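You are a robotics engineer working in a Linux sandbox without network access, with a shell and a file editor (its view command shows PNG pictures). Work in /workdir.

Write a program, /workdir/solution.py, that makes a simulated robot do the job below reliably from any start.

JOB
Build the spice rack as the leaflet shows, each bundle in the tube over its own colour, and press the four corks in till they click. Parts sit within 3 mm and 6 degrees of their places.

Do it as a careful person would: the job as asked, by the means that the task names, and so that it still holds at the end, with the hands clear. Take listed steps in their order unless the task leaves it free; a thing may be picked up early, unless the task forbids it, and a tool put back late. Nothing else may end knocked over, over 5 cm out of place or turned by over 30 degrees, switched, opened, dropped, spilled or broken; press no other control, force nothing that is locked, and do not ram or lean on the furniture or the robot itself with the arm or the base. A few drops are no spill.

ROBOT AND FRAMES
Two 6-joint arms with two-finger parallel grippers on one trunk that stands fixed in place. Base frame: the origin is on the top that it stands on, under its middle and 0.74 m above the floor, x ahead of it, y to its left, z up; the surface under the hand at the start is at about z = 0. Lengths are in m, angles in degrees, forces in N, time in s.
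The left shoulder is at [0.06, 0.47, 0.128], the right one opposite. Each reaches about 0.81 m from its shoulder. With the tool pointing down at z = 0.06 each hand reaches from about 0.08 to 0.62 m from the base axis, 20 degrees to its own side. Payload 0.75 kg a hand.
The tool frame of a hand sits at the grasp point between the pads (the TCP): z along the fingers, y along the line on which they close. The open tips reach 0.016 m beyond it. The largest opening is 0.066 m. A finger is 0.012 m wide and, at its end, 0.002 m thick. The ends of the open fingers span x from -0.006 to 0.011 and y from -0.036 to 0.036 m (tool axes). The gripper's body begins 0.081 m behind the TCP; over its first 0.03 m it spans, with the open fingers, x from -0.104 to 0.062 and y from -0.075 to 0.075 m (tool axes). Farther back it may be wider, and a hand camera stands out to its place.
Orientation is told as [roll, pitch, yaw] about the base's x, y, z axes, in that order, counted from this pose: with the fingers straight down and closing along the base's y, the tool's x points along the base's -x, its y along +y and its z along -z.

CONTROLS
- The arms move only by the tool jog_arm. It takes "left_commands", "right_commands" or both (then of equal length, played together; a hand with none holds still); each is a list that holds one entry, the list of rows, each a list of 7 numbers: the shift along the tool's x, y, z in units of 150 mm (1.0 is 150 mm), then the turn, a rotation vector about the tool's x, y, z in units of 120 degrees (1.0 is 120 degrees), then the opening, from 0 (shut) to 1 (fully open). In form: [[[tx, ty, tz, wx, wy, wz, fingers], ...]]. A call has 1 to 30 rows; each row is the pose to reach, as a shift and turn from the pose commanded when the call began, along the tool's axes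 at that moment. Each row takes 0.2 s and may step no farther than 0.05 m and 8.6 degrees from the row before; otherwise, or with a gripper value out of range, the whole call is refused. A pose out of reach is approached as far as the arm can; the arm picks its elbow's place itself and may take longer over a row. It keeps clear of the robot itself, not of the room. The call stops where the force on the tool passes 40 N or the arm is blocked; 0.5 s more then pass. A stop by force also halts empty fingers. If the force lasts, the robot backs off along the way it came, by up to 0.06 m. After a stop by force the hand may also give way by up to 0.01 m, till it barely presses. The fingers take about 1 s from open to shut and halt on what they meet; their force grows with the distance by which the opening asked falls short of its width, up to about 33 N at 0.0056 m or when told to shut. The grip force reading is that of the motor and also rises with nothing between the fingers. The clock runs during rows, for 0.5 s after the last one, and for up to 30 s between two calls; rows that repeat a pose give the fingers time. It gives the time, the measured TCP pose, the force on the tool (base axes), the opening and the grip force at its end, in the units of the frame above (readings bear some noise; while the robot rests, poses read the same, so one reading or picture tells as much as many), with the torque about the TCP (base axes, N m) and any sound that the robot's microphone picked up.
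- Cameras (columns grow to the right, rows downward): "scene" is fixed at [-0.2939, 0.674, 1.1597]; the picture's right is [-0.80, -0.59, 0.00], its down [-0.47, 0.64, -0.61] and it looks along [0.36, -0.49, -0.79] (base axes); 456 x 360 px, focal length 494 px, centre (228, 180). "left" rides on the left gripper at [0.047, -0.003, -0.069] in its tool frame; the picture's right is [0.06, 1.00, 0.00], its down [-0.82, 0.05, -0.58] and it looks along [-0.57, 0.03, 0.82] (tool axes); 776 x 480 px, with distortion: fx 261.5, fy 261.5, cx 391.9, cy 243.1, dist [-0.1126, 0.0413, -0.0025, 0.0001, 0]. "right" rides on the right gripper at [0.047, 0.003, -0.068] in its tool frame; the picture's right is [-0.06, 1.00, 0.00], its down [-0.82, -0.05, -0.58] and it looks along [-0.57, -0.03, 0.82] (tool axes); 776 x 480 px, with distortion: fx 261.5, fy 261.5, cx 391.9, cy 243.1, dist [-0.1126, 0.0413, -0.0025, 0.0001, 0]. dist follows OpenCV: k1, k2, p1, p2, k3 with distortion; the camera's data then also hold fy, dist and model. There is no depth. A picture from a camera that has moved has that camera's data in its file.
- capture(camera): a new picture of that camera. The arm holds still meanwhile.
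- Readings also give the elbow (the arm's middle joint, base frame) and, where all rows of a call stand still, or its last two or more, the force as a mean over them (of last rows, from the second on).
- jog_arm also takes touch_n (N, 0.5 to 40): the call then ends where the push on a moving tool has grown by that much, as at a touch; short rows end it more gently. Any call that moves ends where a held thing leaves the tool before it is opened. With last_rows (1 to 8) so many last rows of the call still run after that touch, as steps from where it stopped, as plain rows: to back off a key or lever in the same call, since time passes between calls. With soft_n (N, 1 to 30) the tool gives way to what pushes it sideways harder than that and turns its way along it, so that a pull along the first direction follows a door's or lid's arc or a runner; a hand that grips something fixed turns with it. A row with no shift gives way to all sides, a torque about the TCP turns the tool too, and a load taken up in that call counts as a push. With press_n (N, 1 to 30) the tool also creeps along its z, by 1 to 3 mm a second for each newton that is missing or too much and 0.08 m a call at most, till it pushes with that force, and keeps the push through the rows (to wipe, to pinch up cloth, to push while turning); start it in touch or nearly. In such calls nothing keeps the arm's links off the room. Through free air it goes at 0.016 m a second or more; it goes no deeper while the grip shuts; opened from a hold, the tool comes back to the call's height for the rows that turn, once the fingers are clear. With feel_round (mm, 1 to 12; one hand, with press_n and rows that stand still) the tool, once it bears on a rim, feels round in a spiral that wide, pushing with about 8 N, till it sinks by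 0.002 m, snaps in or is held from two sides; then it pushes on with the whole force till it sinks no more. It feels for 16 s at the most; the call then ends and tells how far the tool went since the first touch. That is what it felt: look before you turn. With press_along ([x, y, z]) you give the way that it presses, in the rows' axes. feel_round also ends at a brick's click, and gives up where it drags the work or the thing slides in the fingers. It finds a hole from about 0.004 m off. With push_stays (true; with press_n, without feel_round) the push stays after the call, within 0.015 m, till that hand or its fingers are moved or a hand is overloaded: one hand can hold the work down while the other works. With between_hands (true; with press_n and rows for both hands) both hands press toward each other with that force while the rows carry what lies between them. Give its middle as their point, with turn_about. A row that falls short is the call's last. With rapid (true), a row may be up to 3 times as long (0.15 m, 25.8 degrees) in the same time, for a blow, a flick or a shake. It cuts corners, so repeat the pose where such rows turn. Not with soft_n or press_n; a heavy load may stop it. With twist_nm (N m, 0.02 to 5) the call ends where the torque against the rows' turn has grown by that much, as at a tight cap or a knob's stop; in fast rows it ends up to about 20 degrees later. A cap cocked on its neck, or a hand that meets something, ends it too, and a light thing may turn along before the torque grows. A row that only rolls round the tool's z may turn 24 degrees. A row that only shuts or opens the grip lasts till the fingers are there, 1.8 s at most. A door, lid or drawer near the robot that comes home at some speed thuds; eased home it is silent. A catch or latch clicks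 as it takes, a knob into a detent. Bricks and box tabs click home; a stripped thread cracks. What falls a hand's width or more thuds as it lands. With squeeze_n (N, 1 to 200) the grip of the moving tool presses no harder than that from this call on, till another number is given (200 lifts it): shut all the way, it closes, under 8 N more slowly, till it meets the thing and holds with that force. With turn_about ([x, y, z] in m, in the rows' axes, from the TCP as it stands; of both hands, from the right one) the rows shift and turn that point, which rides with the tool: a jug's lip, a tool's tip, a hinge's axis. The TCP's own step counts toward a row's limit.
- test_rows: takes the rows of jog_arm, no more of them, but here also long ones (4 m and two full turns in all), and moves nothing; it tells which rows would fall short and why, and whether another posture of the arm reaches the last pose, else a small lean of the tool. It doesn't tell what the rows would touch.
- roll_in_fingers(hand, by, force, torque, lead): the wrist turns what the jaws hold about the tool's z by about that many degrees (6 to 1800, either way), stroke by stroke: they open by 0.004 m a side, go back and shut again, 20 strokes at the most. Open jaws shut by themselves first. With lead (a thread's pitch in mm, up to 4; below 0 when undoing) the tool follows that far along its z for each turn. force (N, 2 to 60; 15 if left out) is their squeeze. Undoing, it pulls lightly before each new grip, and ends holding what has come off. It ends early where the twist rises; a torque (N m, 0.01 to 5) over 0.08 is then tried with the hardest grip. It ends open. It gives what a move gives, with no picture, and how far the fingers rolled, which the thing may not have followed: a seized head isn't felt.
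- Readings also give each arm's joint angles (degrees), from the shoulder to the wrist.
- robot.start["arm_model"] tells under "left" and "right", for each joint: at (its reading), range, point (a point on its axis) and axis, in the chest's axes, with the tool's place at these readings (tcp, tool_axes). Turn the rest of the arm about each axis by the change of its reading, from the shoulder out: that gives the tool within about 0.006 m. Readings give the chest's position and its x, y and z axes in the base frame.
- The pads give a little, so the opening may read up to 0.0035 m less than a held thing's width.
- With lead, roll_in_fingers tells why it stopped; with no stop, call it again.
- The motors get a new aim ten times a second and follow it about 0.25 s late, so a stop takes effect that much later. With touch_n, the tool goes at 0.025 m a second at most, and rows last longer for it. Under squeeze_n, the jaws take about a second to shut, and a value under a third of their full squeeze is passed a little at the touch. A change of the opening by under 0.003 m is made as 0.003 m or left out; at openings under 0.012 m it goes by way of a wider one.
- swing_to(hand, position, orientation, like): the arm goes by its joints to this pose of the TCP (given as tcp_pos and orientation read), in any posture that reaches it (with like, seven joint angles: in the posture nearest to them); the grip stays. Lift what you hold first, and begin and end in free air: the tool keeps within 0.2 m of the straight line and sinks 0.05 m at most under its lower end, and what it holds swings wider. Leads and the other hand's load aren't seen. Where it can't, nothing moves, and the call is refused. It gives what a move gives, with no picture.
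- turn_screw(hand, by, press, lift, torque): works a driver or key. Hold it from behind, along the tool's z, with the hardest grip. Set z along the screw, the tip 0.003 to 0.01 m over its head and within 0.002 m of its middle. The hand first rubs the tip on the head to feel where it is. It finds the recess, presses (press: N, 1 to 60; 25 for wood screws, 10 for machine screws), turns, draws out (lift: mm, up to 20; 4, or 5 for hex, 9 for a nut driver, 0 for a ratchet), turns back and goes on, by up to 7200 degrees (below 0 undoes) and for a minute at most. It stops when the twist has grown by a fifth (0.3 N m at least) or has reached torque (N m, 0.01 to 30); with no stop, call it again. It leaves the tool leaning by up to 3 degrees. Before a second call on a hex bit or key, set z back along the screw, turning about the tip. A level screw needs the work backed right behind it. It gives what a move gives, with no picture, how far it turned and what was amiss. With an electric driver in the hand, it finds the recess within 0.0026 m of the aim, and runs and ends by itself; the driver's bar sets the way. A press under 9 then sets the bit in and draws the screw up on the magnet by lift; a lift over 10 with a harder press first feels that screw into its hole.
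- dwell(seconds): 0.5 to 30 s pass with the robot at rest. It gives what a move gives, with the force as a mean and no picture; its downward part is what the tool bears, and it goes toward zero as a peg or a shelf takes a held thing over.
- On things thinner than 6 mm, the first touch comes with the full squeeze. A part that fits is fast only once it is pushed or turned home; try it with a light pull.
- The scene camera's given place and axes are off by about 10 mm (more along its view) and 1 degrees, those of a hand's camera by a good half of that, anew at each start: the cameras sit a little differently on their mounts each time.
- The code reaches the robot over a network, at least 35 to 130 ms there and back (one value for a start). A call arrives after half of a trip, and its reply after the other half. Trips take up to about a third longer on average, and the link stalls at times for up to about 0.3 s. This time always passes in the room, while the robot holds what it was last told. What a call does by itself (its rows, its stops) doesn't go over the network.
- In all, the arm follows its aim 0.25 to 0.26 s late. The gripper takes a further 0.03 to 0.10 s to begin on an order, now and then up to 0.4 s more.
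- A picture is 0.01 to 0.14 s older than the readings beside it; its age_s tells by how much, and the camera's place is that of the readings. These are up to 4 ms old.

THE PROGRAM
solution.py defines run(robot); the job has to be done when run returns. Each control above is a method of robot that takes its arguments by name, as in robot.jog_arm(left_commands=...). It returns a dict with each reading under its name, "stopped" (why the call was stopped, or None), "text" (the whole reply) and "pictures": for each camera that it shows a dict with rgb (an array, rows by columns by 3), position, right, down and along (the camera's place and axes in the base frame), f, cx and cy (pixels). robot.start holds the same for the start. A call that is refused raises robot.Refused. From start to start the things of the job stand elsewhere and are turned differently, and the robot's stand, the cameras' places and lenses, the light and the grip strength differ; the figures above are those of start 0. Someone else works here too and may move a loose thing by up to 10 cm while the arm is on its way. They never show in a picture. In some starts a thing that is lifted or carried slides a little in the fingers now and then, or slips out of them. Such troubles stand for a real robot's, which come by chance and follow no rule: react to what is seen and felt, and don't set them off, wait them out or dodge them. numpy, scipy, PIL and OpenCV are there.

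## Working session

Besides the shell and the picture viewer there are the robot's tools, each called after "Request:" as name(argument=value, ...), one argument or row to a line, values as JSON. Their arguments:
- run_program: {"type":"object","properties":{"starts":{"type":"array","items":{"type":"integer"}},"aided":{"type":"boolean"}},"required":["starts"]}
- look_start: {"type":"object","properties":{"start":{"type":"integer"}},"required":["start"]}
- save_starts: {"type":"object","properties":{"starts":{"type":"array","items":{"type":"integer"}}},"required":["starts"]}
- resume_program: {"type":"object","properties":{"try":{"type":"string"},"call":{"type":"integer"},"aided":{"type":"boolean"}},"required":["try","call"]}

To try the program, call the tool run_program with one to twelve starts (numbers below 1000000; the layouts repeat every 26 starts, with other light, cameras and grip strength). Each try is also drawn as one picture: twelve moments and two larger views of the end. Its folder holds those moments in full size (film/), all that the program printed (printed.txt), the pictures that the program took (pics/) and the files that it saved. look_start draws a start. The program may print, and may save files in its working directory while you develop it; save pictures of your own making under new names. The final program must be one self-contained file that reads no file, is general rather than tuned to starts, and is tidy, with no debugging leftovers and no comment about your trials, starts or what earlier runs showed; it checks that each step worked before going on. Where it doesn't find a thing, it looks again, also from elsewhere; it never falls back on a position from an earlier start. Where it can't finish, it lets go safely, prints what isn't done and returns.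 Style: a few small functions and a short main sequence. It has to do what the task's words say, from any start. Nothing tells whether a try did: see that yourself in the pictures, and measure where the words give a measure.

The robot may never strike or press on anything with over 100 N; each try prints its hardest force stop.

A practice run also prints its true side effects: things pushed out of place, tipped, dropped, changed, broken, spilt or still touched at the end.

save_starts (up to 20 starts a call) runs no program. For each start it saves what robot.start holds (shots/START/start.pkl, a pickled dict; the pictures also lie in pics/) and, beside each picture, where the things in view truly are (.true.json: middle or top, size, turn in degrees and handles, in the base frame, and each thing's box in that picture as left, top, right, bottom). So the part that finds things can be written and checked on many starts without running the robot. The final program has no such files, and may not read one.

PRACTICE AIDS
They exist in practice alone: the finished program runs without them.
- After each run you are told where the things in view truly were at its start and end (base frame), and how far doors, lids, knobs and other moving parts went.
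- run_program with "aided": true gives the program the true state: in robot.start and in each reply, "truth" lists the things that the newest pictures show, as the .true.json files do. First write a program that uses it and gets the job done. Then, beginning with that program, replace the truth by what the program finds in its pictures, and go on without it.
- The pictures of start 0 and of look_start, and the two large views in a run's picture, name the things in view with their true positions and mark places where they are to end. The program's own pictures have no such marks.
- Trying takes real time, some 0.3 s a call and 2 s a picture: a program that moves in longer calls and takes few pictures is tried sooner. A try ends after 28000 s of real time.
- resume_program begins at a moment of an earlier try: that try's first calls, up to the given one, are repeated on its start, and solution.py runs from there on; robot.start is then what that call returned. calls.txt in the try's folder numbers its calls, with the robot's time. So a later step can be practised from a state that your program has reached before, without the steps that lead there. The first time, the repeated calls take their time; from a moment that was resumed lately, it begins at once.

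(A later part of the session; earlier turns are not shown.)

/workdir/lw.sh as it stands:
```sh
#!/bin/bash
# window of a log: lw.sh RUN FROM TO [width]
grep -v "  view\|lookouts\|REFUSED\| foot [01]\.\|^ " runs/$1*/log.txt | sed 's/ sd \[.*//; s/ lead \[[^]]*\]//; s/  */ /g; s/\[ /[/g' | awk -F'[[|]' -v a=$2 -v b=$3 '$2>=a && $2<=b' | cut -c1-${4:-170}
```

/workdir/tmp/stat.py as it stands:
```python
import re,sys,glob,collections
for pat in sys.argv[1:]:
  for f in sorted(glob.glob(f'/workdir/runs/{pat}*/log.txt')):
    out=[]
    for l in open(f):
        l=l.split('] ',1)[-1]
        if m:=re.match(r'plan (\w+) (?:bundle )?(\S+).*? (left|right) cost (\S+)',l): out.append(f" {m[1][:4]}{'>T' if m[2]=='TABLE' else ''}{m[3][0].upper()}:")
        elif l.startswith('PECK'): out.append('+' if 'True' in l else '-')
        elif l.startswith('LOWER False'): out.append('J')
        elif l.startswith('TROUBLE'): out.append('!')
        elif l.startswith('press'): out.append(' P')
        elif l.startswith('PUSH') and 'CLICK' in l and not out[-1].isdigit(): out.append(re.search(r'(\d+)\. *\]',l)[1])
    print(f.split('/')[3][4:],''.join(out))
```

```bash
cd /workdir; python tmp/stat.py 051; grep -h "SWING MISS" runs/051*/log.txt | cut -c1-200; grep -n "passed its\|TROUBLE" runs/051_start58/log.txt | cut -c1-200; grep -c PUSH.*CLICK runs/051_start54/log.txt
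```

```text
start54  postL:+ postR:+ rail>TL: railL:+ tubeR:++ tubeR:++ tubeR:++ tube>TL: tubeL:++ vaniR:+ lemoR:-+ vetiR:+ cinn>TR: cinnR:+ corkR:+ corkL:+ corkR:+ cork>TL:! corkL:+ P12 P12 P10 P12
start56  postR:+ postL:+ rail>TL: railR:+ tubeR:++ tubeR:++ tubeR:++ tubeR:++ vaniR:+ vetiR:+ lemoR:+ cinnR:+ corkR:+ corkR:+ corkR:+ corkL:+ P8 P8 P8 P14
start58  postR:+ postL:+ railL:+J-+J-+J+J+J! railL:+ tubeR:++ tubeR:++ tubeR:++ tube>TR: tubeR:++ vaniR:-+ vetiR:+ lemoR:+ cinnR:+ corkR:+ corkR:+ corkL:+ corkL:! corkL:-+ P20 P10 P10 P8
start62  postR:+ postL:+ rail>TL: railR:+ tubeR:++ tubeR:++ tubeR:++ tubeR:++ vetiR:+ vaniR:+ lemoR:+ cinnR:+ corkR:+ corkL:+ corkL:+ corkL:+ P6 P6 P8 P6
start64  postL:+ postR:+ railL:+ tubeR:++ tubeR:++ tube>TR: tubeR:++ tube>TR: tubeR:++ vetiR:+ vaniR:+ cinn>TR: cinnR:+ lemo>TR: lemoR:+ corkL:+ corkR:+ corkL:+ cork>TR: corkL:+ P10 P10 P10 P16
start69  postL:+ postR:+ railL:-+ tubeR:++ tubeR:++ tubeR:++ tube>TR: tubeR:++ vaniR:+ lemoR:+ cinnR:+ vetiR:+ corkR:+ corkL:+ corkL:+ corkR:--+ P14 P10 P8 P8
start70  postL:-+J+ postR:+ railL:+ tubeR:++ tubeR:++ tubeR:++ tubeR:++ vaniR:+ lemoR:+ vetiR:+ cinnR:+ corkL:+ corkR:+ corkR:+ corkL:+ P12 P12 P6 P12
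start71  postL:+ postR:+ railL:+ tubeR:++ tubeR:++ tube>TR: tubeR:++ tube>TR: tubeR:++ vaniR:+ vetiR:-+ lemoR:+ cinnR:+ corkL:+ corkR:+ corkL:+ corkR:---+---+ P14 P10 P12 P10
start72  postL:+ postR:+ railL:+ tubeR:++ tubeR:++ tubeR:++ tubeR:++ vaniR:-+ cinnR:+ vetiR:+ lemoR:+ corkL:+ corkL:+ corkR:+++ corkR:+ P10 P10 P12 P10
start73  tube>TL: postL:+ postR:+ railL:+ tubeR:++ tubeR:++ tubeR:++ tubeR:++ cinnR:+ lemoR:+ vetiR:+ vaniR:+ corkL:+ corkR:+ corkR:+ corkR:+ P14 P14 P10 P12
start74  postL:+ postR:! postR:+ railL:+ tubeR:++ tubeR:++ tubeR:++ tubeR:++ vaniR:+ vetiR:+ lemoR:+ cinnR:+ corkR:+++ corkL:+ corkL:+ corkR:+ P10 P6 P10 P10
start83  postL:+ postR:+ railL:+ tubeR:++ tubeR:++ tube>TR:! tube>TR: tubeR:++ tubeR:! tubeR:++ vaniR:+ vetiR:+ cinn>TR: cinnR:+ lemo>TR: lemoR:+ corkR:+ corkR:+ corkR:-+ corkL:+ P16 P8 P10 P8
231:[352|953] TROUBLE the post is no longer where it stood
235:[359|969]    jog_arm {} (left hand): the force on the tool passed its limit at 40 N (the readings []
236:[359|969]   glide l z25.0 err [ 0.8 -1.2 10. ] [-0.5 -0.  -0.1] tip [ 0.8 -1.3 10. ] z 22.5 lead [0. 0. 0. 0. 0. 0.] w45.1 stopped in row 2 (left hand): the force on the tool passed its limit at 4
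238:[361|972]    jog_arm {}  (left hand): the force on the tool passed its limit at 52 N (the reading []
239:[361|972]   glide l z12.0 err [ 1.2 -1.8 21.4] [-1.1 -0.2 -0.1] tip [ 1.2 -2.  21.3] z 20.8 lead [0. 0. 0. 0. 0. 0.] w45.1 stopped in row 10 (left hand): the force on the tool passed its limit at 
710:[965|2415] TROUBLE the cork is no longer where it lay
8
```

View /workdir/runs/051_start54/film.png

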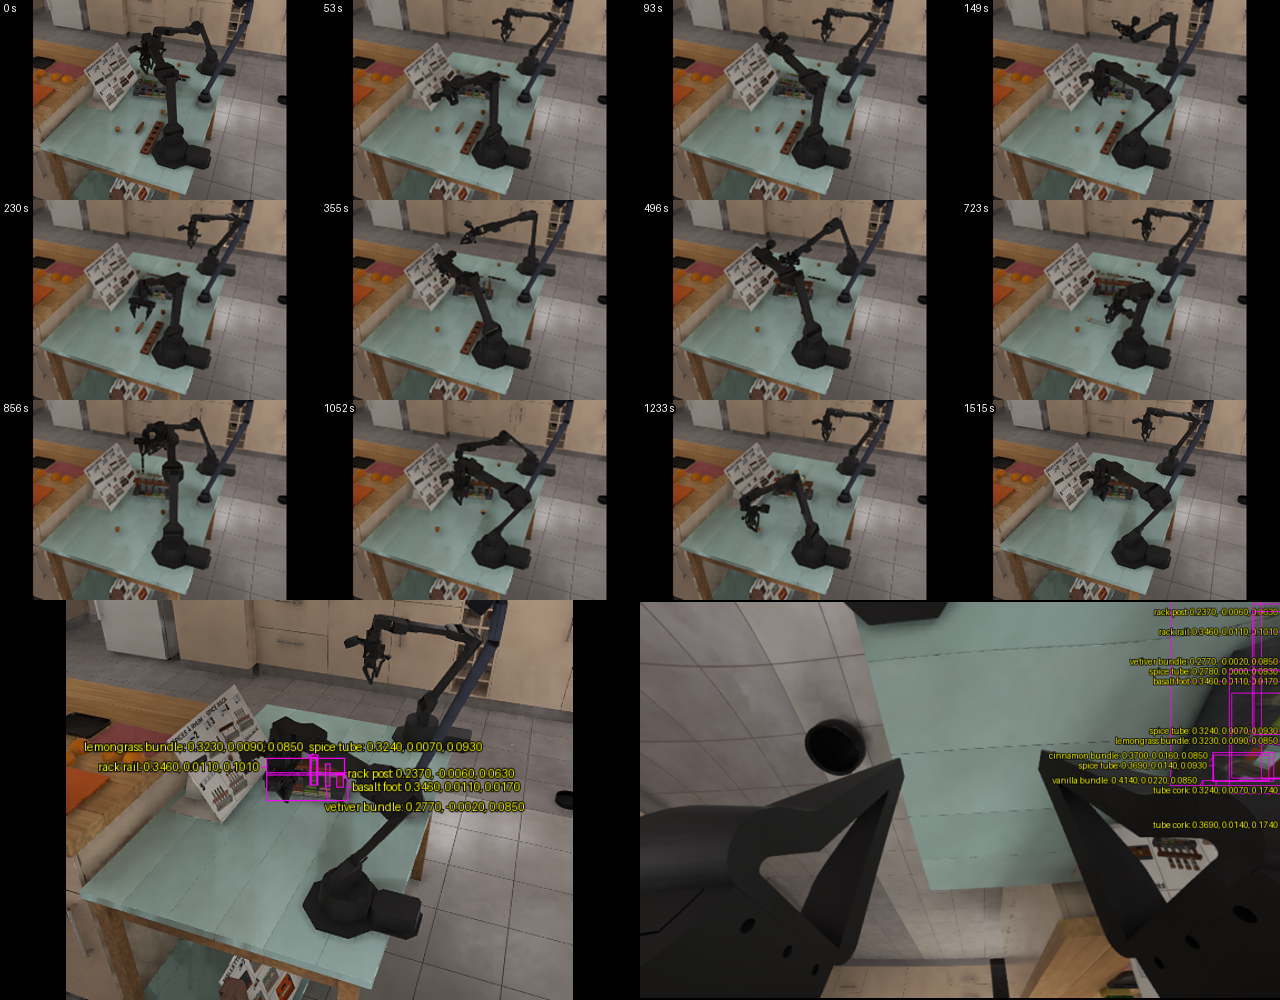

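```bash
cd /workdir; ./lw.sh 051_start58 225 366 150 | grep -v "glide" | sed 's/^\[\([0-9]*\)|[0-9]*\]/\1/'; ./lw.sh 051_start58 352 440 170 | grep -v "fit#\|stir" | head -24
```

```text
225 eyes [array([1. , -171.7, 79.2]), array([184.8, -171.6, 129.2])]
230 fit#26 rail 0.53 d [0.8 1.3 -2.3] [-1.2 0.5 0. ] 53 19 53 16 13 11 11 8 10 31 53
230 fit#27 post 0.68 d [3.1 4. -0.2] [0.5 0.4 -0. ] 
230 fit#28 post 0.49 d [-2.3 4.1 -2.8] [1.9 -0.8 -0. ] 
232 stir [1.2 -0.6 3.2] z 110.6
233 stir [0.6 0.8 8.4] z 110.8
234 stir [2.3 0.1 3.4] z 100.8
234 PECK rail 20 True [2.3 0.1 -10.6]
236 stir [3.1 -1.2 7.1] z 99.9
236 LOWER False [3.1 -1.2 8.5]
243 fit#31 rail 0.50 d [-1.1 -0. 2.6] [-0.8 6.9 0.6] 16 13 50 11 50 12 50 5 14 20 13
250 fit#34 rail 0.54 d [0.4 -0.4 -0.8] [0.1 -0.2 -0.2] 52 23 52 20 54 11 9 7 6 30 52
250 fit#35 post 0.67 d [2.8 3.1 -0.6] [0.1 0.5 -0. ] 
250 fit#36 post 0.46 d [-1.7 3.2 -2.8] [1.4 -0.6 -0. ] 
252 stir [0.1 -0.1 4. ] z 111.3
253 stir [2.8 -1.4 8.8] z 111.0
254 stir [3.5 -1.6 13.7] z 111.0
254 PECK rail 20 False [3.5 -1.6 -0.3]
261 fit#39 rail 0.55 d [-1. 0. 1.7] [-0.3 2.1 -0.1] 55 18 55 16 55 9 7 6 5 24 55
261 fit#40 post 0.73 d [3.4 3.5 -0.1] [0.3 0. -0. ] 
261 fit#41 post 0.59 d [-2.5 4.2 -2.9] [1.8 -0.8 -0. ] 
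263 stir [-0.2 0.7 -1. ] z 106.4
264 stir [1.4 1.5 -0.1] z 102.4
264 PECK rail 20 True [1.4 1.5 -9.1]
266 stir [4.1 -0.4 7.3] z 101.7
266 LOWER False [4.1 -0.4 10.3]
273 fit#44 rail 0.48 d [-0.1 -0.8 0.7] [-0.8 6.8 -0.4] 28 25 28 11 48 8 48 5 15 42 19
280 fit#47 rail 0.56 d [-0.3 0.3 -0.3] [-0.2 0.1 0. ] 56 28 56 29 55 11 11 9 7 27 49
280 fit#48 post 0.60 d [3.1 4.1 -0.3] [0.4 0.3 -0. ] 
280 fit#49 post 0.50 d [-1.4 3.4 -1.6] [1.3 -0.7 -0. ] 
283 stir [0.4 0.1 4.1] z 112.1
284 stir [2.5 -2.1 8.8] z 111.9
285 stir [1.7 -1.8 13.4] z 111.4
285 PECK rail 20 False [1.7 -1.8 -0.6]
293 fit#52 rail 0.55 d [-0.3 0.3 0.6] [0.2 2. 0.2] 55 21 55 20 55 8 9 8 6 22 55
293 fit#53 post 0.69 d [3.9 4.7 -0.3] [0.4 0.5 -0. ] 
293 fit#54 post 0.53 d [-1.7 4. -3. ] [2. -1. -0.] 
295 stir [0.8 1.8 0.7] z 108.0
296 stir [1.8 -0.4 0. ] z 102.4
296 PECK rail 20 True [1.8 -0.4 -9. ]
298 stir [3.1 -1.6 6.9] z 101.3
298 LOWER False [3.1 -1.6 10. ]
305 fit#57 rail 0.47 d [-1.6 -0.1 0.6] [-0.5 6.6 0.4] 22 43 22 10 47 10 47 4 15 43 20
312 fit#60 rail 0.54 d [1.8 0.8 -0.7] [0.3 -0.2 -0.4] 54 54 53 16 14 11 12 8 9 36 52
312 fit#61 post 0.68 d [3.6 5. 0. ] [0.4 0.4 -0. ] 
312 fit#62 post 0.38 d [-1.8 4. -0.2] [2.2 -1.2 -0. ] 
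314 stir [1.1 0.6 2.1] z 111.0
315 stir [0.5 -0.7 1.8] z 105.7
315 PECK rail 20 True [0.5 -0.7 -7.2]
317 stir [0.8 -2.1 3.6] z 101.3
317 LOWER False [0.8 -2.1 8.4]
323 fit#65 rail 0.50 d [-1.5 -1.4 1.1] [-0.3 -3.5 0. ] 50 50 50 50 10 40 11 10 13 50 10
330 fit#68 rail 0.45 d [0.5 0.9 -2.9] [0.6 -0.1 -0.1] 43 20 43 18 43 14 11 8 12 38 45
330 fit#69 post 0.67 d [3.6 4.6 -1.2] [0.3 0.6 -0. ] 
330 fit#70 post 0.48 d [-2.4 4.8 -0.7] [2. -0.9 -0. ] 
333 stir [1.2 0.8 0.3] z 108.3
334 stir [-0.1 -1.3 0.5] z 103.5
334 PECK rail 20 True [-0.1 -1.3 -8.5]
336 stir [2.5 -0.4 3.1] z 98.6
338 stir [3.1 -1.8 7.5] z 98.1
338 LOWER False [3.1 -1.8 6.1]
345 fit#73 rail 0.46 d [-1.1 1. 3. ] [-0.6 6.3 -0.1] 22 22 45 14 46 12 46 6 14 42 46
352 fit#76 rail 0.53 d [1.4 0.2 1.5] [-0. -0.1 -0.2] 53 53 53 24 15 13 11 9 8 33 9
352 fit#77 post 0.62 d [3.4 4.8 -2.9] [0.3 0.2 -0. ] 
352 fit#78 post 0.29 d [-1. 3.7 -0.2] [1.8 -1. -0. ] 
352 TROUBLE the post is no longer where it stood
352 free_hands
359 jog_arm {} (left hand): the force on the tool passed its limit at 40 N (the readings []
361 jog_arm {} (left hand): the force on the tool passed its limit at 52 N (the reading []
365 follow_foot
[352|953] TROUBLE the post is no longer where it stood
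[352|953] free_hands
[354|959] glide l z167.9 err [0.3 -0.5 -1.8] [0.1 -0. -0.1] tip [0.3 -0.5 -1.8] z 153.6 w45.1 
[358|967] glide l z25.0 err [-0.5 0.7 10.9] [-0. -0.2 -0. ] tip [-0.4 0.7 10.9] z 23.4 w45.1 
[359|969] jog_arm {} (left hand): the force on the tool passed its limit at 40 N (the readings []
[359|969] glide l z25.0 err [0.8 -1.2 10. ] [-0.5 -0. -0.1] tip [0.8 -1.3 10. ] z 22.5 w45.1 stopped in row 2 (left hand): the force on the tool passed its limit at 40 N 
[360|970] glide l z25.0 err [0.9 -1.3 9.7] [-0.7 -0.1 -0. ] tip [0.9 -1.5 9.6] z 22.1 w45.1 
[361|972] jog_arm {} (left hand): the force on the tool passed its limit at 52 N (the reading []
[361|972] glide l z12.0 err [1.2 -1.8 21.4] [-1.1 -0.2 -0.1] tip [1.2 -2. 21.3] z 20.8 w45.1 stopped in row 10 (left hand): the force on the tool passed its limit at 52 N
[363|975] glide l z52.8 err [0.6 -1. -3.6] [-0.3 -0.3 0.2] w54.2 
[364|976] glide l z79.2 err [0.5 -1.7 -5.9] [0.1 -0.2 0.1] w54.2 
[365|977] follow_foot
[369|982] survey
[430|1090] rail211,214 cork284,271/1.0 cork572,-416/1.0 cork402,-449/1.0 cork355,90/1.0 vani272,-372 cinn440,-244 lemo443,-280 veti458,-375 tube314,-172 tube237,-277 tube
[430|1091] plan rail 0 left cost 3.1 open 62 from [210.6 213.8 7.4] above [-66. 17. 103. 8. 90. 14.] toolz [5. 0.3 -8.7] toolx [8.6 0.6 5. ] grip [-13.3 0. 18.5]
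[436|1107] glide l z48.6 err [0.2 -0.2 0.5] [0. 0. -0.] w61.9 
[437|1108] glide l z18.6 err [0.6 -0.2 -0.4] [-0.1 0.1 0.1] w61.9 
[439|1112] glide l z78.6 err [-0.6 0.5 -2.8] [0.3 0.1 -0. ] tip [-0.6 0.6 -2.7] z 58.2 w45.1 
```

```bash
cd /workdir && cp -r src tmp/src_051 && wc -l src/*.py && cat src/g*.py src/h*.py src/i*.py
```

```text
  143 src/a_geom.py
  115 src/b_shapes.py
  231 src/c_vision.py
  232 src/d_arm.py
  104 src/e_world.py
  201 src/f_survey.py
  165 src/g_plan.py
  373 src/h_work.py
   85 src/i_job.py
 1649 total


# ---------------------------------------------------------------- planning a transfer

# A seat, in mm in the foot's frame: where along it the part goes, the height at which it is
# let go, the height at which it ends, and the heights of the rims that it has to pass.
Seat = namedtuple("Seat", "kind x release home gates")
# A plan: the part's pose as taken, the tool in the part's frame, the fingers' opening, the
# posture above the part, the part's pose when let go, and its seat (None: on the table).
Plan = namedtuple("Plan", "cost arm part lying grip opening above goal seat", defaults=(None, None))
TILTS = np.array([-20, 0, 15, 30, 45]) * DEG
RISE, HOVER, BACK_OFF = 0.06, 0.03, 0.035
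EASY = 8.5


def cheapest(plans):
    return min(filter(None, plans), key=lambda plan: plan.cost, default=None)


def anywhere(kind):
    """The points to take a part by if it only has to go elsewhere on the table."""
    if kind in (RAIL, CORK):
        return [(x, 0, 7.5) for x in (0, -23, 23, -46, 46)] if kind is RAIL else kind.holds
    return np.outer(np.linspace(0.14, 0.86, 5), Z * kind.hull.skin[:, 2].max() / MM)


def grasps(part, holds):
    """Ways to take a part where it lies, as (the part's pose, the tool's pose)."""
    standing = abs(part.pose[2, 2]) > 0.5
    tilts = TILTS[-1:] if part.upside_down else TILTS[int(standing):]
    for turn in range(0, 360, 180 if part.kind.reversible else 30 if standing else 360):
        lying = shift(part.middle) @ flat(0, 0, turn * DEG) @ shift(-part.middle) @ part.pose
        azimuth = bearing(lying[:, 0] if standing else -lying[:, 2])
        for tilt, hold, roll in itertools.product(tilts, holds, (0, np.pi)):
            point, axes = move(lying, np.array(hold) * MM), leaning(azimuth, tilt, roll)
            lowest = point[2] - 0.008 * np.cos(tilt) - 0.006 * abs(np.sin(tilt))
            yield lying, pose(axes, point - axes[:, 2] * (0.008 + max(0.0015 - lowest, 0) / np.cos(tilt)))


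def strain(arm, tools):
    """The easiest way to pass through these tool poses without a change of posture: cost, postures."""
    options = [(np.inf, None)]
    for q in arm.postures(tools[0]):
        path = [q]
        for tool in tools[1:]:
            path.append(None if path[-1] is None else arm.follow(tool, path[-1], 4 * DEG))
        if path[-1] is not None and abs(np.array(path)[:, 4]).min() > 14 * DEG:
            qs = np.array(path) / DEG
            limit = np.minimum(qs - arm.limits[0] / DEG, arm.limits[1] / DEG - qs).min()
            cost = sum(max(0, 1 - have / want) * 4 for have, want in
                       ((limit, 12), (abs(qs[:, 4]).min(), 35), (qs[:, 2].min(), 45)))
            options.append((cost + abs(qs[:, 3]).max() / 150, path))
    return min(options, key=lambda option: option[0])


def crowding(arm, path, opening, planes):
    """A cost for how close the open fingers and the arm come to things in these postures."""
    with_table = np.concatenate([planes, planes_of([(TABLE, np.eye(4))])])
    room = min(min(gap(arm.fingers(arm.forward(q), opening), planes), gap(arm.limbs(q), with_table) - 0.01)
               for q in path)
    return np.interp(room / MM, (-3, 0, 2, 4, 7, 12), (30, 12, 5, 2, 0.7, 0), left=np.inf)


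def pick_options(world, part, holds):
    """The ways to pick the part up, as plans that have no goal yet."""
    planes, options = planes_of(world.things(part)), []
    for arm, (lying, tool) in itertools.product(world.arms, list(grasps(part, holds))):
        cost, path = strain(arm, [shift(Z * RISE) @ tool, tool])
        if path:
            crowd, opening = min((crowding(arm, path[1:], part.kind.width + spare, planes) + 0.016 / spare,
                                  part.kind.width + spare) for spare in (0.006, 0.01, 0.016))
            cost += crowd + norm((tool[:3, 3] - part.middle)[:2]) / 0.04 + CHANCE.random() * world.setbacks
            options.append(Plan(cost, arm, part, lying, inv(lying) @ tool, opening, path[0]))
    return sorted((option for option in options if option.cost < np.inf), key=lambda option: option.cost)


def release_opening(kind):
    return kind.width + 0.008


def way_in(grip, goal, entry):
    """The tool's poses over the goal, at it and backed off from it."""
    tool = goal @ grip
    return [shift(Z * (entry + HOVER)) @ tool, tool, tool @ shift(-Z * BACK_OFF)]


def awkwardness(option, goal):
    """A cost for fingers that point upward, and for a hand that hides the seat from the other one."""
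    fingers = (goal @ option.grip)[:3, 2]
    away = unit((goal[:3, 3] - option.arm.partner.shoulder) * (1, 1, 0))
    return 2 * max(fingers[2], 0) + 4 * bool(option.seat) * max(fingers @ away, 0)


def best_plan(world, options, goals, entry):
    """The cheapest of the options together with one of the goals, if any can be done."""
    best, trials = None, []
    for option, goal in itertools.product(options, goals):
        cost, path = strain(option.arm, way_in(option.grip, goal, entry))
        if path:
            trials.append((option.cost + cost + awkwardness(option, goal), option, goal, path))
    for cost, option, goal, path in sorted(trials, key=lambda trial: trial[0]):
        if best and cost >= best.cost:
            break
        planes = planes_of(world.things(option.part))
        cost += crowding(option.arm, path, release_opening(option.part.kind), planes)
        if cost < (best.cost if best else np.inf):
            best = option._replace(cost=cost, goal=goal)
    return best


def gate_heights(seat):
    """How far above its place of release the part meets each rim."""
    return [(gate - seat.release) * MM for gate in seat.gates]


def plan_seating(world, part, seat):
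    """The best way to bring the part straight to the seat."""
    place = world.foot.pose @ shift(np.array([seat.x, 0, seat.release]) * MM)
    goals = [place @ flat(0, 0, turn * DEG) for turn in range(0, 360, 180 if seat.kind is RAIL else 15)]
    options = [option._replace(seat=seat) for option in pick_options(world, part, seat.kind.holds)]
    return best_plan(world, options[:100], goals, gate_heights(seat)[0])


def free_spots(world, part):
    """Poses for the part on the strip of the table where the kit was laid out, the roomiest first."""
    def room(where):
        across = skin_of([(part.kind.hull, where)])[:, 1]
        if across.min() < world.strip[0] or across.max() > world.strip[1]:
            return -1
        return min(gap([(part.kind.hull, where)], planes), 0.09) - 0.02 * norm(where[:3] - part.pose[:3])

    planes, centred = planes_of(world.things(part)), shift(-part.middle * (1, 1, 0)) @ part.pose
    if part.upside_down:
        centred = lying(19, 21, 105)
    spots = [flat(x, y, turn * DEG) @ centred for x in (0.2, 0.26, 0.32, 0.38, 0.44)
             for y in np.linspace(-0.48, 0.48, 25) for turn in range(0, 360, 45)]
    return sorted((spot for spot in spots if room(spot) > -0.02), key=room, reverse=True)


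def plan_shifting(world, part, seat):
    """The best way to lay the part somewhere else, at the cost of the harder of the two transfers."""
    options = pick_options(world, part, anywhere(part.kind))
    trial, plans = copy.copy(world), []
    for spot in free_spots(world, part)[:400] if options else ():
        if plan := best_plan(world, options[:40], [spot], RISE - HOVER):
            shifted = Part(part.kind, spot)
            trial.parts = [shifted if other is part else other for other in world.parts]
            onward = plan_seating(trial, shifted, seat)
            plans.append(onward and plan._replace(cost=max(plan.cost, onward.cost + 2) + 1))
            if len(plans) >= 25 or onward and onward.cost < 5 and plan.cost < options[0].cost + 2:
                break
    return cheapest(plans)


def plan_next(world, seats):
    """The easiest transfer toward filling one of these seats; by way of the table where that is easier."""
    loose = [part for part in world.parts if not part.home]
    pairs = [(part, seat) for seat in seats for part in loose if part.kind is seat.kind]
    best = cheapest(plan_seating(world, *pair) for pair in pairs)
    for pair in pairs:
        if not best or best.cost > EASY:
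            best = cheapest([best, plan_shifting(world, *pair)])
    if not best:
        raise Trouble(f"no {seats[0].kind.name} can be taken")
    return best


# ---------------------------------------------------------------- watching the other hand

SLIPS = [(swivel, 0) for swivel in (0, 3, -3, 6, -6, 10, -10, 15, -15)] + [(0, 7), (0, -7)]
FAINT_GLASS = 0.08  # a fit this poor still shows that a tube stands there, though not exactly where


def lookouts(world, arm, rims, body, swept):
    """Two postures, clear of the swept bodies, that show the rims and the body. The arm goes to one."""
    def clarity(q):
        camera = arm.camera(q - arm.errors[:6])
        own = np.concatenate([blocks, planes_of(arm.fingers(arm.forward(q), WIDE_OPEN))])
        targets = [(ring, np.concatenate([own, planes_of([body])])), *((half, own) for half in halves)]
        seen = [(in_frame(camera, points) & in_sight(camera[:3, 3], points, planes)).mean()
                for points, planes in targets]
        ray = camera[:3, 3] - centre
        ease = (1 - abs(q[3]) / 15) * (1.3 - abs(unit(ray)[2] - 0.65))
        novelty = min([1] + [0.3 + norm(q - old) for old in world.tried_lookouts])
        return seen[0] * (seen[1] * seen[2] / norm(ray)) ** 0.5 * ease * novelty

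    def worth(pair):
        (a, azimuth_a, clarity_a), (b, azimuth_b, clarity_b) = pair
        return clarity_a * clarity_b * min(abs(np.sin(azimuth_a - azimuth_b)), 0.9) / (10 + abs(a - b).sum())

    arm.open_to(WIDE_OPEN)
    other, skin, options = arm.partner, skin_of([body]), []
    halves = np.array_split(skin[np.argsort(skin[:, 2])][::len(skin) // 40 + 1], 2)
    ring = np.vstack([point + disc(17, z, 0, 8) for point in rims for z in (1, 12)])
    blocks = planes_of(world.things() + other.bodies(other.q)[:4])
    centre = (np.mean(rims, 0) + skin.mean(0)) / 2
    distance = 0.13 + 0.5 * norm(np.vstack([skin, rims]) - centre, axis=1).max()
    for azimuth in np.arange(0, 360, 15) * DEG:
        tools = [looking(arm, centre, azimuth, slant * DEG, distance + more, roll)
                 for slant in (35, 45, 55, 65) for more in (0, 0.04, 0.09, 0.15) for roll in (0, np.pi)]
        here = [(q, azimuth, clarity(q)) for q in world.postures(arm, tools, swept)]
        options += sorted(here, key=lambda option: -option[2])[:4]
    pairs = [(a[0], b[0]) for a, b in sorted(itertools.combinations(options, 2), key=worth, reverse=True)]
    planes = world.obstacles(arm)
    pairs = [pair for pair in pairs[:25] if world.clear_way(arm, pair, planes)] + pairs[25::10]
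    for pair in pairs[:6]:
        if world.reach(arm, sorted(pair, key=lambda q: abs(q - arm.q).sum())):
            world.tried_lookouts += pair
            return pair
    raise Trouble("there is nowhere to watch from")


def anchored(world, view):
    """The view, with its camera's pose put right by how it shows the foot."""
    held = [(arm.load.kind.hull, arm.held) for arm in world.arms if arm.load]
    found = fit([view.behind(world.things(world.foot) + held)], FOOT.look, world.foot.pose,
                (1.5, 1.5, 1.5, 0.4, 0.4, 0.4), shift(view.eye))
    if found.score > FOOT.sure.afar:
        view.camera = world.foot.pose @ inv(found.pose) @ view.camera
        view.eye = view.camera[:3, 3]
    return view


def watch(world, arm, postures):
    views = []
    for q in sorted(postures, key=lambda q: abs(q - arm.q).sum()):
        if abs(q - arm.q).max() > 2 * DEG:
            world.travel(arm, q)
        views.append(world.view(arm))
    return [anchored(world, view) for view in views]


def in_air(look):
    """The look of a part against any background."""
    return [(paint._replace(edge=OWN) if paint.mean and paint.edge != HAZY else paint, pieces)
            for paint, pieces in look]


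def measure_held(world, arm, views):
    """Finds how the part sits in the fingers, where it may swivel or slide. Tells whether it showed."""
    arm.check_hold()
    kind, fits = arm.load.kind, []
    views = [view.behind(world.things()) for view in views]
    for swivel, slide in SLIPS:
        guess = arm.tool @ pose(rot(Y * swivel * DEG)) @ inv(arm.grip) @ shift(Z * slide * MM)
        found = fit(views, in_air(kind.look), guess, (3, 2, 3, 2, 4, 2), arm.tool, WIDE_SPANS[1:])
        turned = norm(rotvec(inv(found.pose) @ arm.held)) / DEG
        fits.append((found.score - 0.004 * turned, found))
        if fits[-1][0] > 0.75:
            break
    merit, found = max(fits, key=lambda pair: pair[0])
    if merit > kind.sure.nearby:
        arm.grip = inv(found.pose) @ arm.tool
    return merit > kind.sure.nearby


def rims_of(world, seat):
    """The first rims that the seat's part meets, as (the part that has it, its point on that part)."""
    if seat.kind is POST:
        return [(world.foot, np.array([seat.x, 0, 33]) * MM)]
    if seat.kind is RAIL:
        return [(world.built[POST, x], Z * 0.1) for x in POST_HOLES]
    if seat.kind is TUBE:
        rail = world.built[RAIL, 0]
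        return [(rail, np.array([seat.x * np.sign(rail.pose[:, 0] @ world.foot.pose[:, 0]), 0, 15]) * MM)]
    return [(world.built[TUBE, seat.x], Z * 0.16)]


def measure_seat(world, arm, views, seat, goal):
    """The goal, put right by where the pictures show the rims."""
    rims = []
    for guide, point in rims_of(world, seat):
        clear = [view.behind([(arm.load.kind.hull, arm.held), *world.things(guide)]) for view in views]
        sway = 0.4 if guide.kind is FOOT else 1
        seen = fit(clear, guide.kind.look, guide.pose, (2, 2, 1.5, sway, sway, 0.5),
                   shift(move(guide.pose, point)))
        if seen.score < (FAINT_GLASS if guide.kind is TUBE else guide.kind.sure.nearby):
            guide.doubted = guide is not world.foot
            raise Trouble(f"the {guide.kind.name} is no longer where it stood")
        rims.append(move(seen.pose if seen.score > guide.kind.sure.nearby else guide.pose, point))
    turn = np.arctan(np.tan(bearing(rims[1] - rims[0]) - bearing(goal[:, 0]))) if len(rims) > 1 else 0
    return pose(rot(Z * turn) @ goal[:3, :3], np.mean(rims, 0) - Z * gate_heights(seat)[0])


# ---------------------------------------------------------------- picking and placing

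STIRRED_IN = (POST, RAIL, TUBE)


def pick(world, plan):
    arm, part = plan.arm, plan.part
    world.park(arm.partner)
    arm.open_to(WIDE_OPEN)
    world.travel(arm, plan.above)
    view = world.view(arm)
    part.pose, score, _ = fit([view.behind(world.things(part))], part.kind.look, plan.lying,
                              (3, 3, 0.3, 0.1, 0.1, 2), shift(part.middle))
    if score < part.kind.sure.nearby:
        world.close_ups = [view]
        raise Trouble(f"the {part.kind.name} is no longer where it lay")
    grasp = part.pose @ plan.grip
    arm.open_to(plan.opening)
    arm.steer(shift(Z * 0.03) @ grasp, 0.0012, pace=0.008)
    arm.steer(grasp, 0.0015, 2)
    arm.open_to(0, squeeze_n=200)
    arm.load, arm.grip = part, inv(part.pose) @ shift(Z * (arm.tool - grasp)[2, 3]) @ grasp
    if not -0.0055 < arm.width - part.kind.width < 0.003:
        let_go(arm, part.pose)
        raise Trouble(f"the {part.kind.name} could not be gripped")
    arm.glide(shift(Z * RISE) @ grasp)


def tool_over(arm, goal, height):
    return shift(Z * height) @ goal @ arm.grip


def carry(world, arm, goal, entry):
    path = strain(arm, way_in(arm.grip, goal, entry))[1]
    if not path:
        raise Trouble(f"the {arm.side} arm cannot bring the {arm.load.kind.name} there")
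    world.travel(arm, path[0])
    return path


def lift(arm):
    """Raises the hand a little, if the arm reaches that far."""
    with contextlib.suppress(Trouble):
        arm.glide(shift(Z * 0.03) @ arm.tool)


def let_go(arm, where):
    part, arm.load = arm.load, None
    part.pose = where
    arm.open_to(release_opening(part.kind))
    arm.glide(arm.tool @ shift(-Z * BACK_OFF))
    lift(arm)


def lay_down(world, arm, goal):
    carry(world, arm, goal, RISE - HOVER)
    arm.steer(tool_over(arm, goal, 0.012), 0.002, pace=0.006)
    arm.glide(tool_over(arm, goal, -0.001), 0.002)
    let_go(arm, goal)


def height_over(arm, goal):
    return (arm.held - goal)[2, 3]


def lower(arm, goal, height):
    """Lowers the part toward this height over its goal as far as it goes, stirring it where it binds."""
    while (now := height_over(arm, goal)) > max(height, 0) + 0.002:
        target = max(now - 0.012, height)
        enough = 0.6 * now + 0.4 * target
        arm.glide(tool_over(arm, goal, target), 0.003)
        if height_over(arm, goal) > max(enough, 0.003):
            arm.stir(shift(Z * max(now - 0.008, target)) @ goal, 0.003)
        if height_over(arm, goal) > enough:
            break


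def peck(arm, goal, height):
    """Feels, with a growing touch, for the rim this far over the goal. Tells whether the part went in."""
    arm.steer(tool_over(arm, goal, height + 0.005), tries=2)
    for depth in (0.004, 0.009, 0.014):
        arm.stir(shift(Z * (height - depth)) @ goal, 0.004)
        if height_over(arm, goal) < height - 0.0065:
            return True
    return False


def leant_goal(arm, goal, height):
    """The goal tipped about the fingers' closing line, to the side that suits the arm."""
    def cost(angle):
        return strain(arm, [tool_over(arm, tipped[angle], height)])[0] - abs(angle)

    tipped = {angle: goal @ pose(rot(arm.grip[:3, 1] * angle * DEG)) for angle in (12, -12, 0)}
    return tipped[min(tipped, key=cost)]


def dip(arm, goal, height):
    """Like a peck, but edge first and then set upright: a loose tube would only follow the stirring."""
    leant = leant_goal(arm, goal, height)
    low_side = unit(leant[:3, 2] * (1, 1, 0))
    arm.steer(tool_over(arm, shift(-0.003 * low_side) @ leant, height + 0.006), tries=2)
    arm.stir(shift(0.002 * low_side + Z * (height - 0.007)) @ leant, 0.003)
    inside = height_over(arm, goal) < height - 0.004
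    if inside:
        arm.glide(tool_over(arm, goal, height - 0.007), 0.001)
    return inside


def sink(arm, goal, heights):
    """Lowers a part that is past its first rim, through any further rims at these heights."""
    for height in heights:
        lower(arm, goal, height + 0.008)
        for stray in np.linspace(0, 0.003, 8):
            aside = shift(CHANCE.normal(0, stray, 3) * (1, 1, 0))
            if height_over(arm, goal) > height + 0.016 or peck(arm, aside @ goal, height):
                break
    lower(arm, goal, -0.002)


def insert(world, arm, seat, goal, spots):
    """Brings the held part into its seat; where it lands on the rim, lifts it and measures anew.

    A tube that is through the rail is never drawn back, for the rail would come along.
    Gives the goal as measured and the last views from before the part went in."""
    rim, *further = gate_heights(seat)
    enter = peck if seat.kind in STIRRED_IN else dip
    for _ in range(8):
        views = watch(world, arm.partner, spots)
        if not measure_held(world, arm, views):
            raise Trouble(f"the {seat.kind.name} cannot be made out in the fingers")
        goal = measure_seat(world, arm, views, seat, goal)
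        if enter(arm, goal, rim):
            sink(arm, goal, further)
            if seat.kind in (POST, RAIL, CORK):
                measure_held(world, arm, watch(world, arm.partner, spots))
        off = abs(arm.held - goal)[:3, 3] * (0.5, 0.5, 1)
        if arm.clicked or off.max() < (rim - 0.015 if further else 0.35 * rim):
            return goal, views
        arm.glide(shift(Z * (rim + 0.008 - height_over(arm, goal))) @ arm.tool, 0.004)
        arm.steer(tool_over(arm, goal, rim + 0.014), 0.002)
    raise Trouble(f"the {seat.kind.name} does not go in")


def colour_change(points, before, view):
    """How much the view's colours at these points differ from those of an earlier view from there."""
    earlier, points = min(before, key=lambda old: norm(old.eye - view.eye)), points[view.sees(points)]
    if len(points) < 3:
        return 0
    old, new = (colour_logs(remap(one.rgb, one.pixel(points)[None]))[0] for one in (earlier, view))
    return np.median(norm((new - old) * (1, 1, 0.3), axis=1))


def seen_seated(world, part, seat, before, after):
    """Whether the views show the part in its seat. Behind glass, a bundle shows by its colour alone."""
    glass = [guide for guide, _ in rims_of(world, seat) if guide.kind is TUBE]
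    views = [view.behind(world.things(part, *glass)) for view in after]
    if part.kind in BUNDLES.values():
        points = move(part.pose, np.vstack([disc(2, z, 0, 4) for z in range(25, 132, 3)]))
        return max(colour_change(points, before, view) for view in views) > 0.055
    found = fit(views, in_air(part.kind.look), part.pose, (2, 2, 2, 2, 2, 1), shift(part.middle))
    return found.score > part.kind.sure.seated


def hover(world, arm, seat, goal, path):
    """Holds the part just over its seat and brings the other hand up. Gives that hand's lookouts."""
    entry = gate_heights(seat)[0]
    rims = [move(guide.pose, point) for guide, point in rims_of(world, seat)]
    if seat.kind not in STIRRED_IN:
        rims.append(rims[0] - Z * 0.03)  # a tube shows best by its band
        path = [*path, arm.onward(tool_over(arm, leant_goal(arm, goal, entry), entry), arm.q)]
    arm.steer(tool_over(arm, goal, entry + 0.014), 0.002)
    swept = [body for q in path for body in arm.bodies(q)]
    return lookouts(world, arm.partner, rims, (seat.kind.hull, arm.held), swept)


def place(world, plan):
    """Seats the held part. Where that is not seen to have worked, the part stays in doubt."""
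    arm, part, seat, goal = plan.arm, plan.part, plan.seat, plan.goal
    path = carry(world, arm, goal, gate_heights(seat)[0])
    arm.heard, before = "", None
    with contextlib.suppress(Lost):
        spots = hover(world, arm, seat, goal, path)
        goal, before = insert(world, arm, seat, goal, spots)
    world.built[seat.kind, seat.x] = part
    part.home, part.doubted, part.clicked = True, True, arm.clicked
    let_go(arm, shift(Z * (seat.home - seat.release) * MM) @ goal)
    if not before or "thud" in arm.heard \
            or not seen_seated(world, part, seat, before, watch(world, arm.partner, spots)):
        raise Trouble(f"the {part.kind.name} may have missed its seat")
    part.doubted, world.tried_lookouts = False, []


def transfer(world, plan):
    pick(world, plan)
    if plan.seat:
        place(world, plan)
    else:
        lay_down(world, plan.arm, plan.goal)


def ways_to_press(world, top):
    """The ways to set the shut fingertips on this point, the easiest first: arm, tool pose, posture above."""
    ways = []
    for arm, tilt, roll in itertools.product(world.arms, (0, 10, 20, 30), (0, np.pi)):
        axes = leaning(bearing(top - arm.shoulder), tilt * DEG, roll)
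        tool = pose(axes, top - axes[:, 2] * 0.016)
        cost, path = strain(arm, [shift(Z * 0.04) @ tool, tool])
        if path:
            cost += crowding(arm, path[:1], 0, planes_of(world.things())) + tilt / 40
            cost += abs(path[0] - arm.q).max() / 2 + CHANCE.random() * world.setbacks
            ways.append((cost, arm, tool, path[0]))
    return [way[1:] for way in sorted(ways, key=lambda way: way[0])]


def press(world, cork):
    """Presses the cork with the shut fingertips, harder and harder, till it clicks."""
    top = move(cork.pose, Z * 0.027)
    for (arm, tool, above), slant in zip(ways_to_press(world, top), (0, 0.25, -0.25)):
        world.park(arm.partner)
        world.travel(arm, above)
        arm.open_to(0, squeeze_n=200)
        arm.steer(shift(Z * 0.005) @ tool)
        arm.heard = ""
        arm.glide(shift(-Z * 0.002) @ tool, 0.002)
        for force in range(4, 21, 2):
            if not (arm.clicked or arm.reply["stopped"]):
                arm.push(top, force * (slant * unit((top - arm.shoulder) * (1, 1, 0)) - Z))
        arm.push(top, 0 * Z)
        arm.glide(shift(Z * 0.04) @ tool)
        if arm.clicked:
            cork.clicked = True
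            return
    cork.doubted = True
    raise Trouble("a cork does not click")


def put_back(world, arm):
    """Lays the held part where it was taken, or else on a free spot."""
    lift(arm)
    for spot in [arm.load.pose, *free_spots(world, arm.load)[:300:5]]:
        with contextlib.suppress(Trouble):
            if arm.holding:
                lay_down(world, arm, spot)


def free_hands(world):
    """Empties and parks both hands. Tells whether they are empty."""
    for arm in sorted(world.arms, key=lambda arm: arm.holding):
        if arm.holding:
            put_back(world, arm)
        if not arm.holding:
            arm.load = None
            world.park(arm)
    return not any(arm.holding for arm in world.arms)


# ---------------------------------------------------------------- the job

MOST_SETBACKS = 12


def bundle_order(world):
    """The bundles in the order of the colours that the foot's labels show."""
    colours = []
    for label in LABELS:
        inner = (label + 3 * label.mean(0)) / 4
        spots = [(view, move(found.pose, inner)) for view, _, found in world.sightings]
        colours.append(np.median([colour_measures(remap(view.rgb, view.pixel(points)[None]))[0, :, :2]
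                                  for view, points in spots if view.sees(points).all()], (0, 1)))
    unlikeness = [[norm(colour - paint.mean[:2]) for paint in SPICES.values()] for colour in colours]
    return [list(BUNDLES.values())[i] for i in linear_sum_assignment(unlikeness)[1]]


def leaflet_steps(world):
    """The seats, step by step. The tubes go in from the far end, so that none is in the next one's way."""
    tubes = [part.middle for part in world.parts if part.kind is TUBE]
    arm = min(world.arms, key=lambda arm: sum(norm(arm.shoulder - tube) for tube in tubes))
    far_first = sorted(SOCKETS, key=lambda x: -norm(move(world.foot.pose, X * x * MM) - arm.shoulder))
    return [[Seat(POST, x, 13, 13, (33,)) for x in POST_HOLES],
            [Seat(RAIL, 0, 93, 93, (113,))],
            *([Seat(TUBE, x, 13, 13, (108, 33))] for x in far_first),
            [Seat(kind, x, 70, 16, (173,)) for kind, x in zip(bundle_order(world), SOCKETS)],
            [Seat(CORK, x, 163, 161, (173,)) for x in SOCKETS]]


def clear_site(world, steps):
    """Lays aside what the hands could hardly take once the rack stands."""
    site = copy.copy(world)
    site.parts = [part for part in world.parts if part.home] + [Part(SITE, world.foot.pose)]
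    seats = {seat.kind: seat for step in steps[2:] for seat in step}
    for part in world.parts:
        if part.kind in seats and not part.home and norm(part.middle - world.foot.middle) < 0.25:
            easiest = cheapest(pick_options(site, part, anywhere(part.kind)))
            if not easiest or easiest.cost > EASY:
                if plan := plan_shifting(world, part, seats[part.kind]):
                    transfer(world, plan)


def unfilled(world, seats):
    return [seat for seat in seats if (seat.kind, seat.x) not in world.built]


def build(world, steps):
    for step in steps:
        while seats := unfilled(world, step):
            transfer(world, plan_next(world, seats))
    for x in SOCKETS:
        if not world.built[CORK, x].clicked:
            press(world, world.built[CORK, x])


def work(world, steps):
    """Builds the rack. After a setback it frees the hands, looks everything over again and goes on."""
    for world.setbacks in range(MOST_SETBACKS + 1):
        try:
            if world.setbacks:
                if not free_hands(world):
                    raise Trouble("there is nowhere to put a part down")
                follow_foot(world)
                survey(world)
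            clear_site(world, steps)
            return build(world, steps)
        except Trouble as trouble:
            print(f"Setback: {trouble}.")
    missing = [seat.kind.name for step in steps for seat in unfilled(world, step)]
    missing += ["a cork's click" for part in world.built.values() if part.kind is CORK and not part.clicked]
    raise Trouble("the rack still lacks " + ", ".join(missing))


def run(robot):
    world = World(robot)
    try:
        calibrate(world)
        survey(world)
        work(world, leaflet_steps(world))
        print("The rack is built and all four corks have clicked.")
    except Trouble as trouble:
        print(f"Not done: {trouble}.")
    free_hands(world)
```

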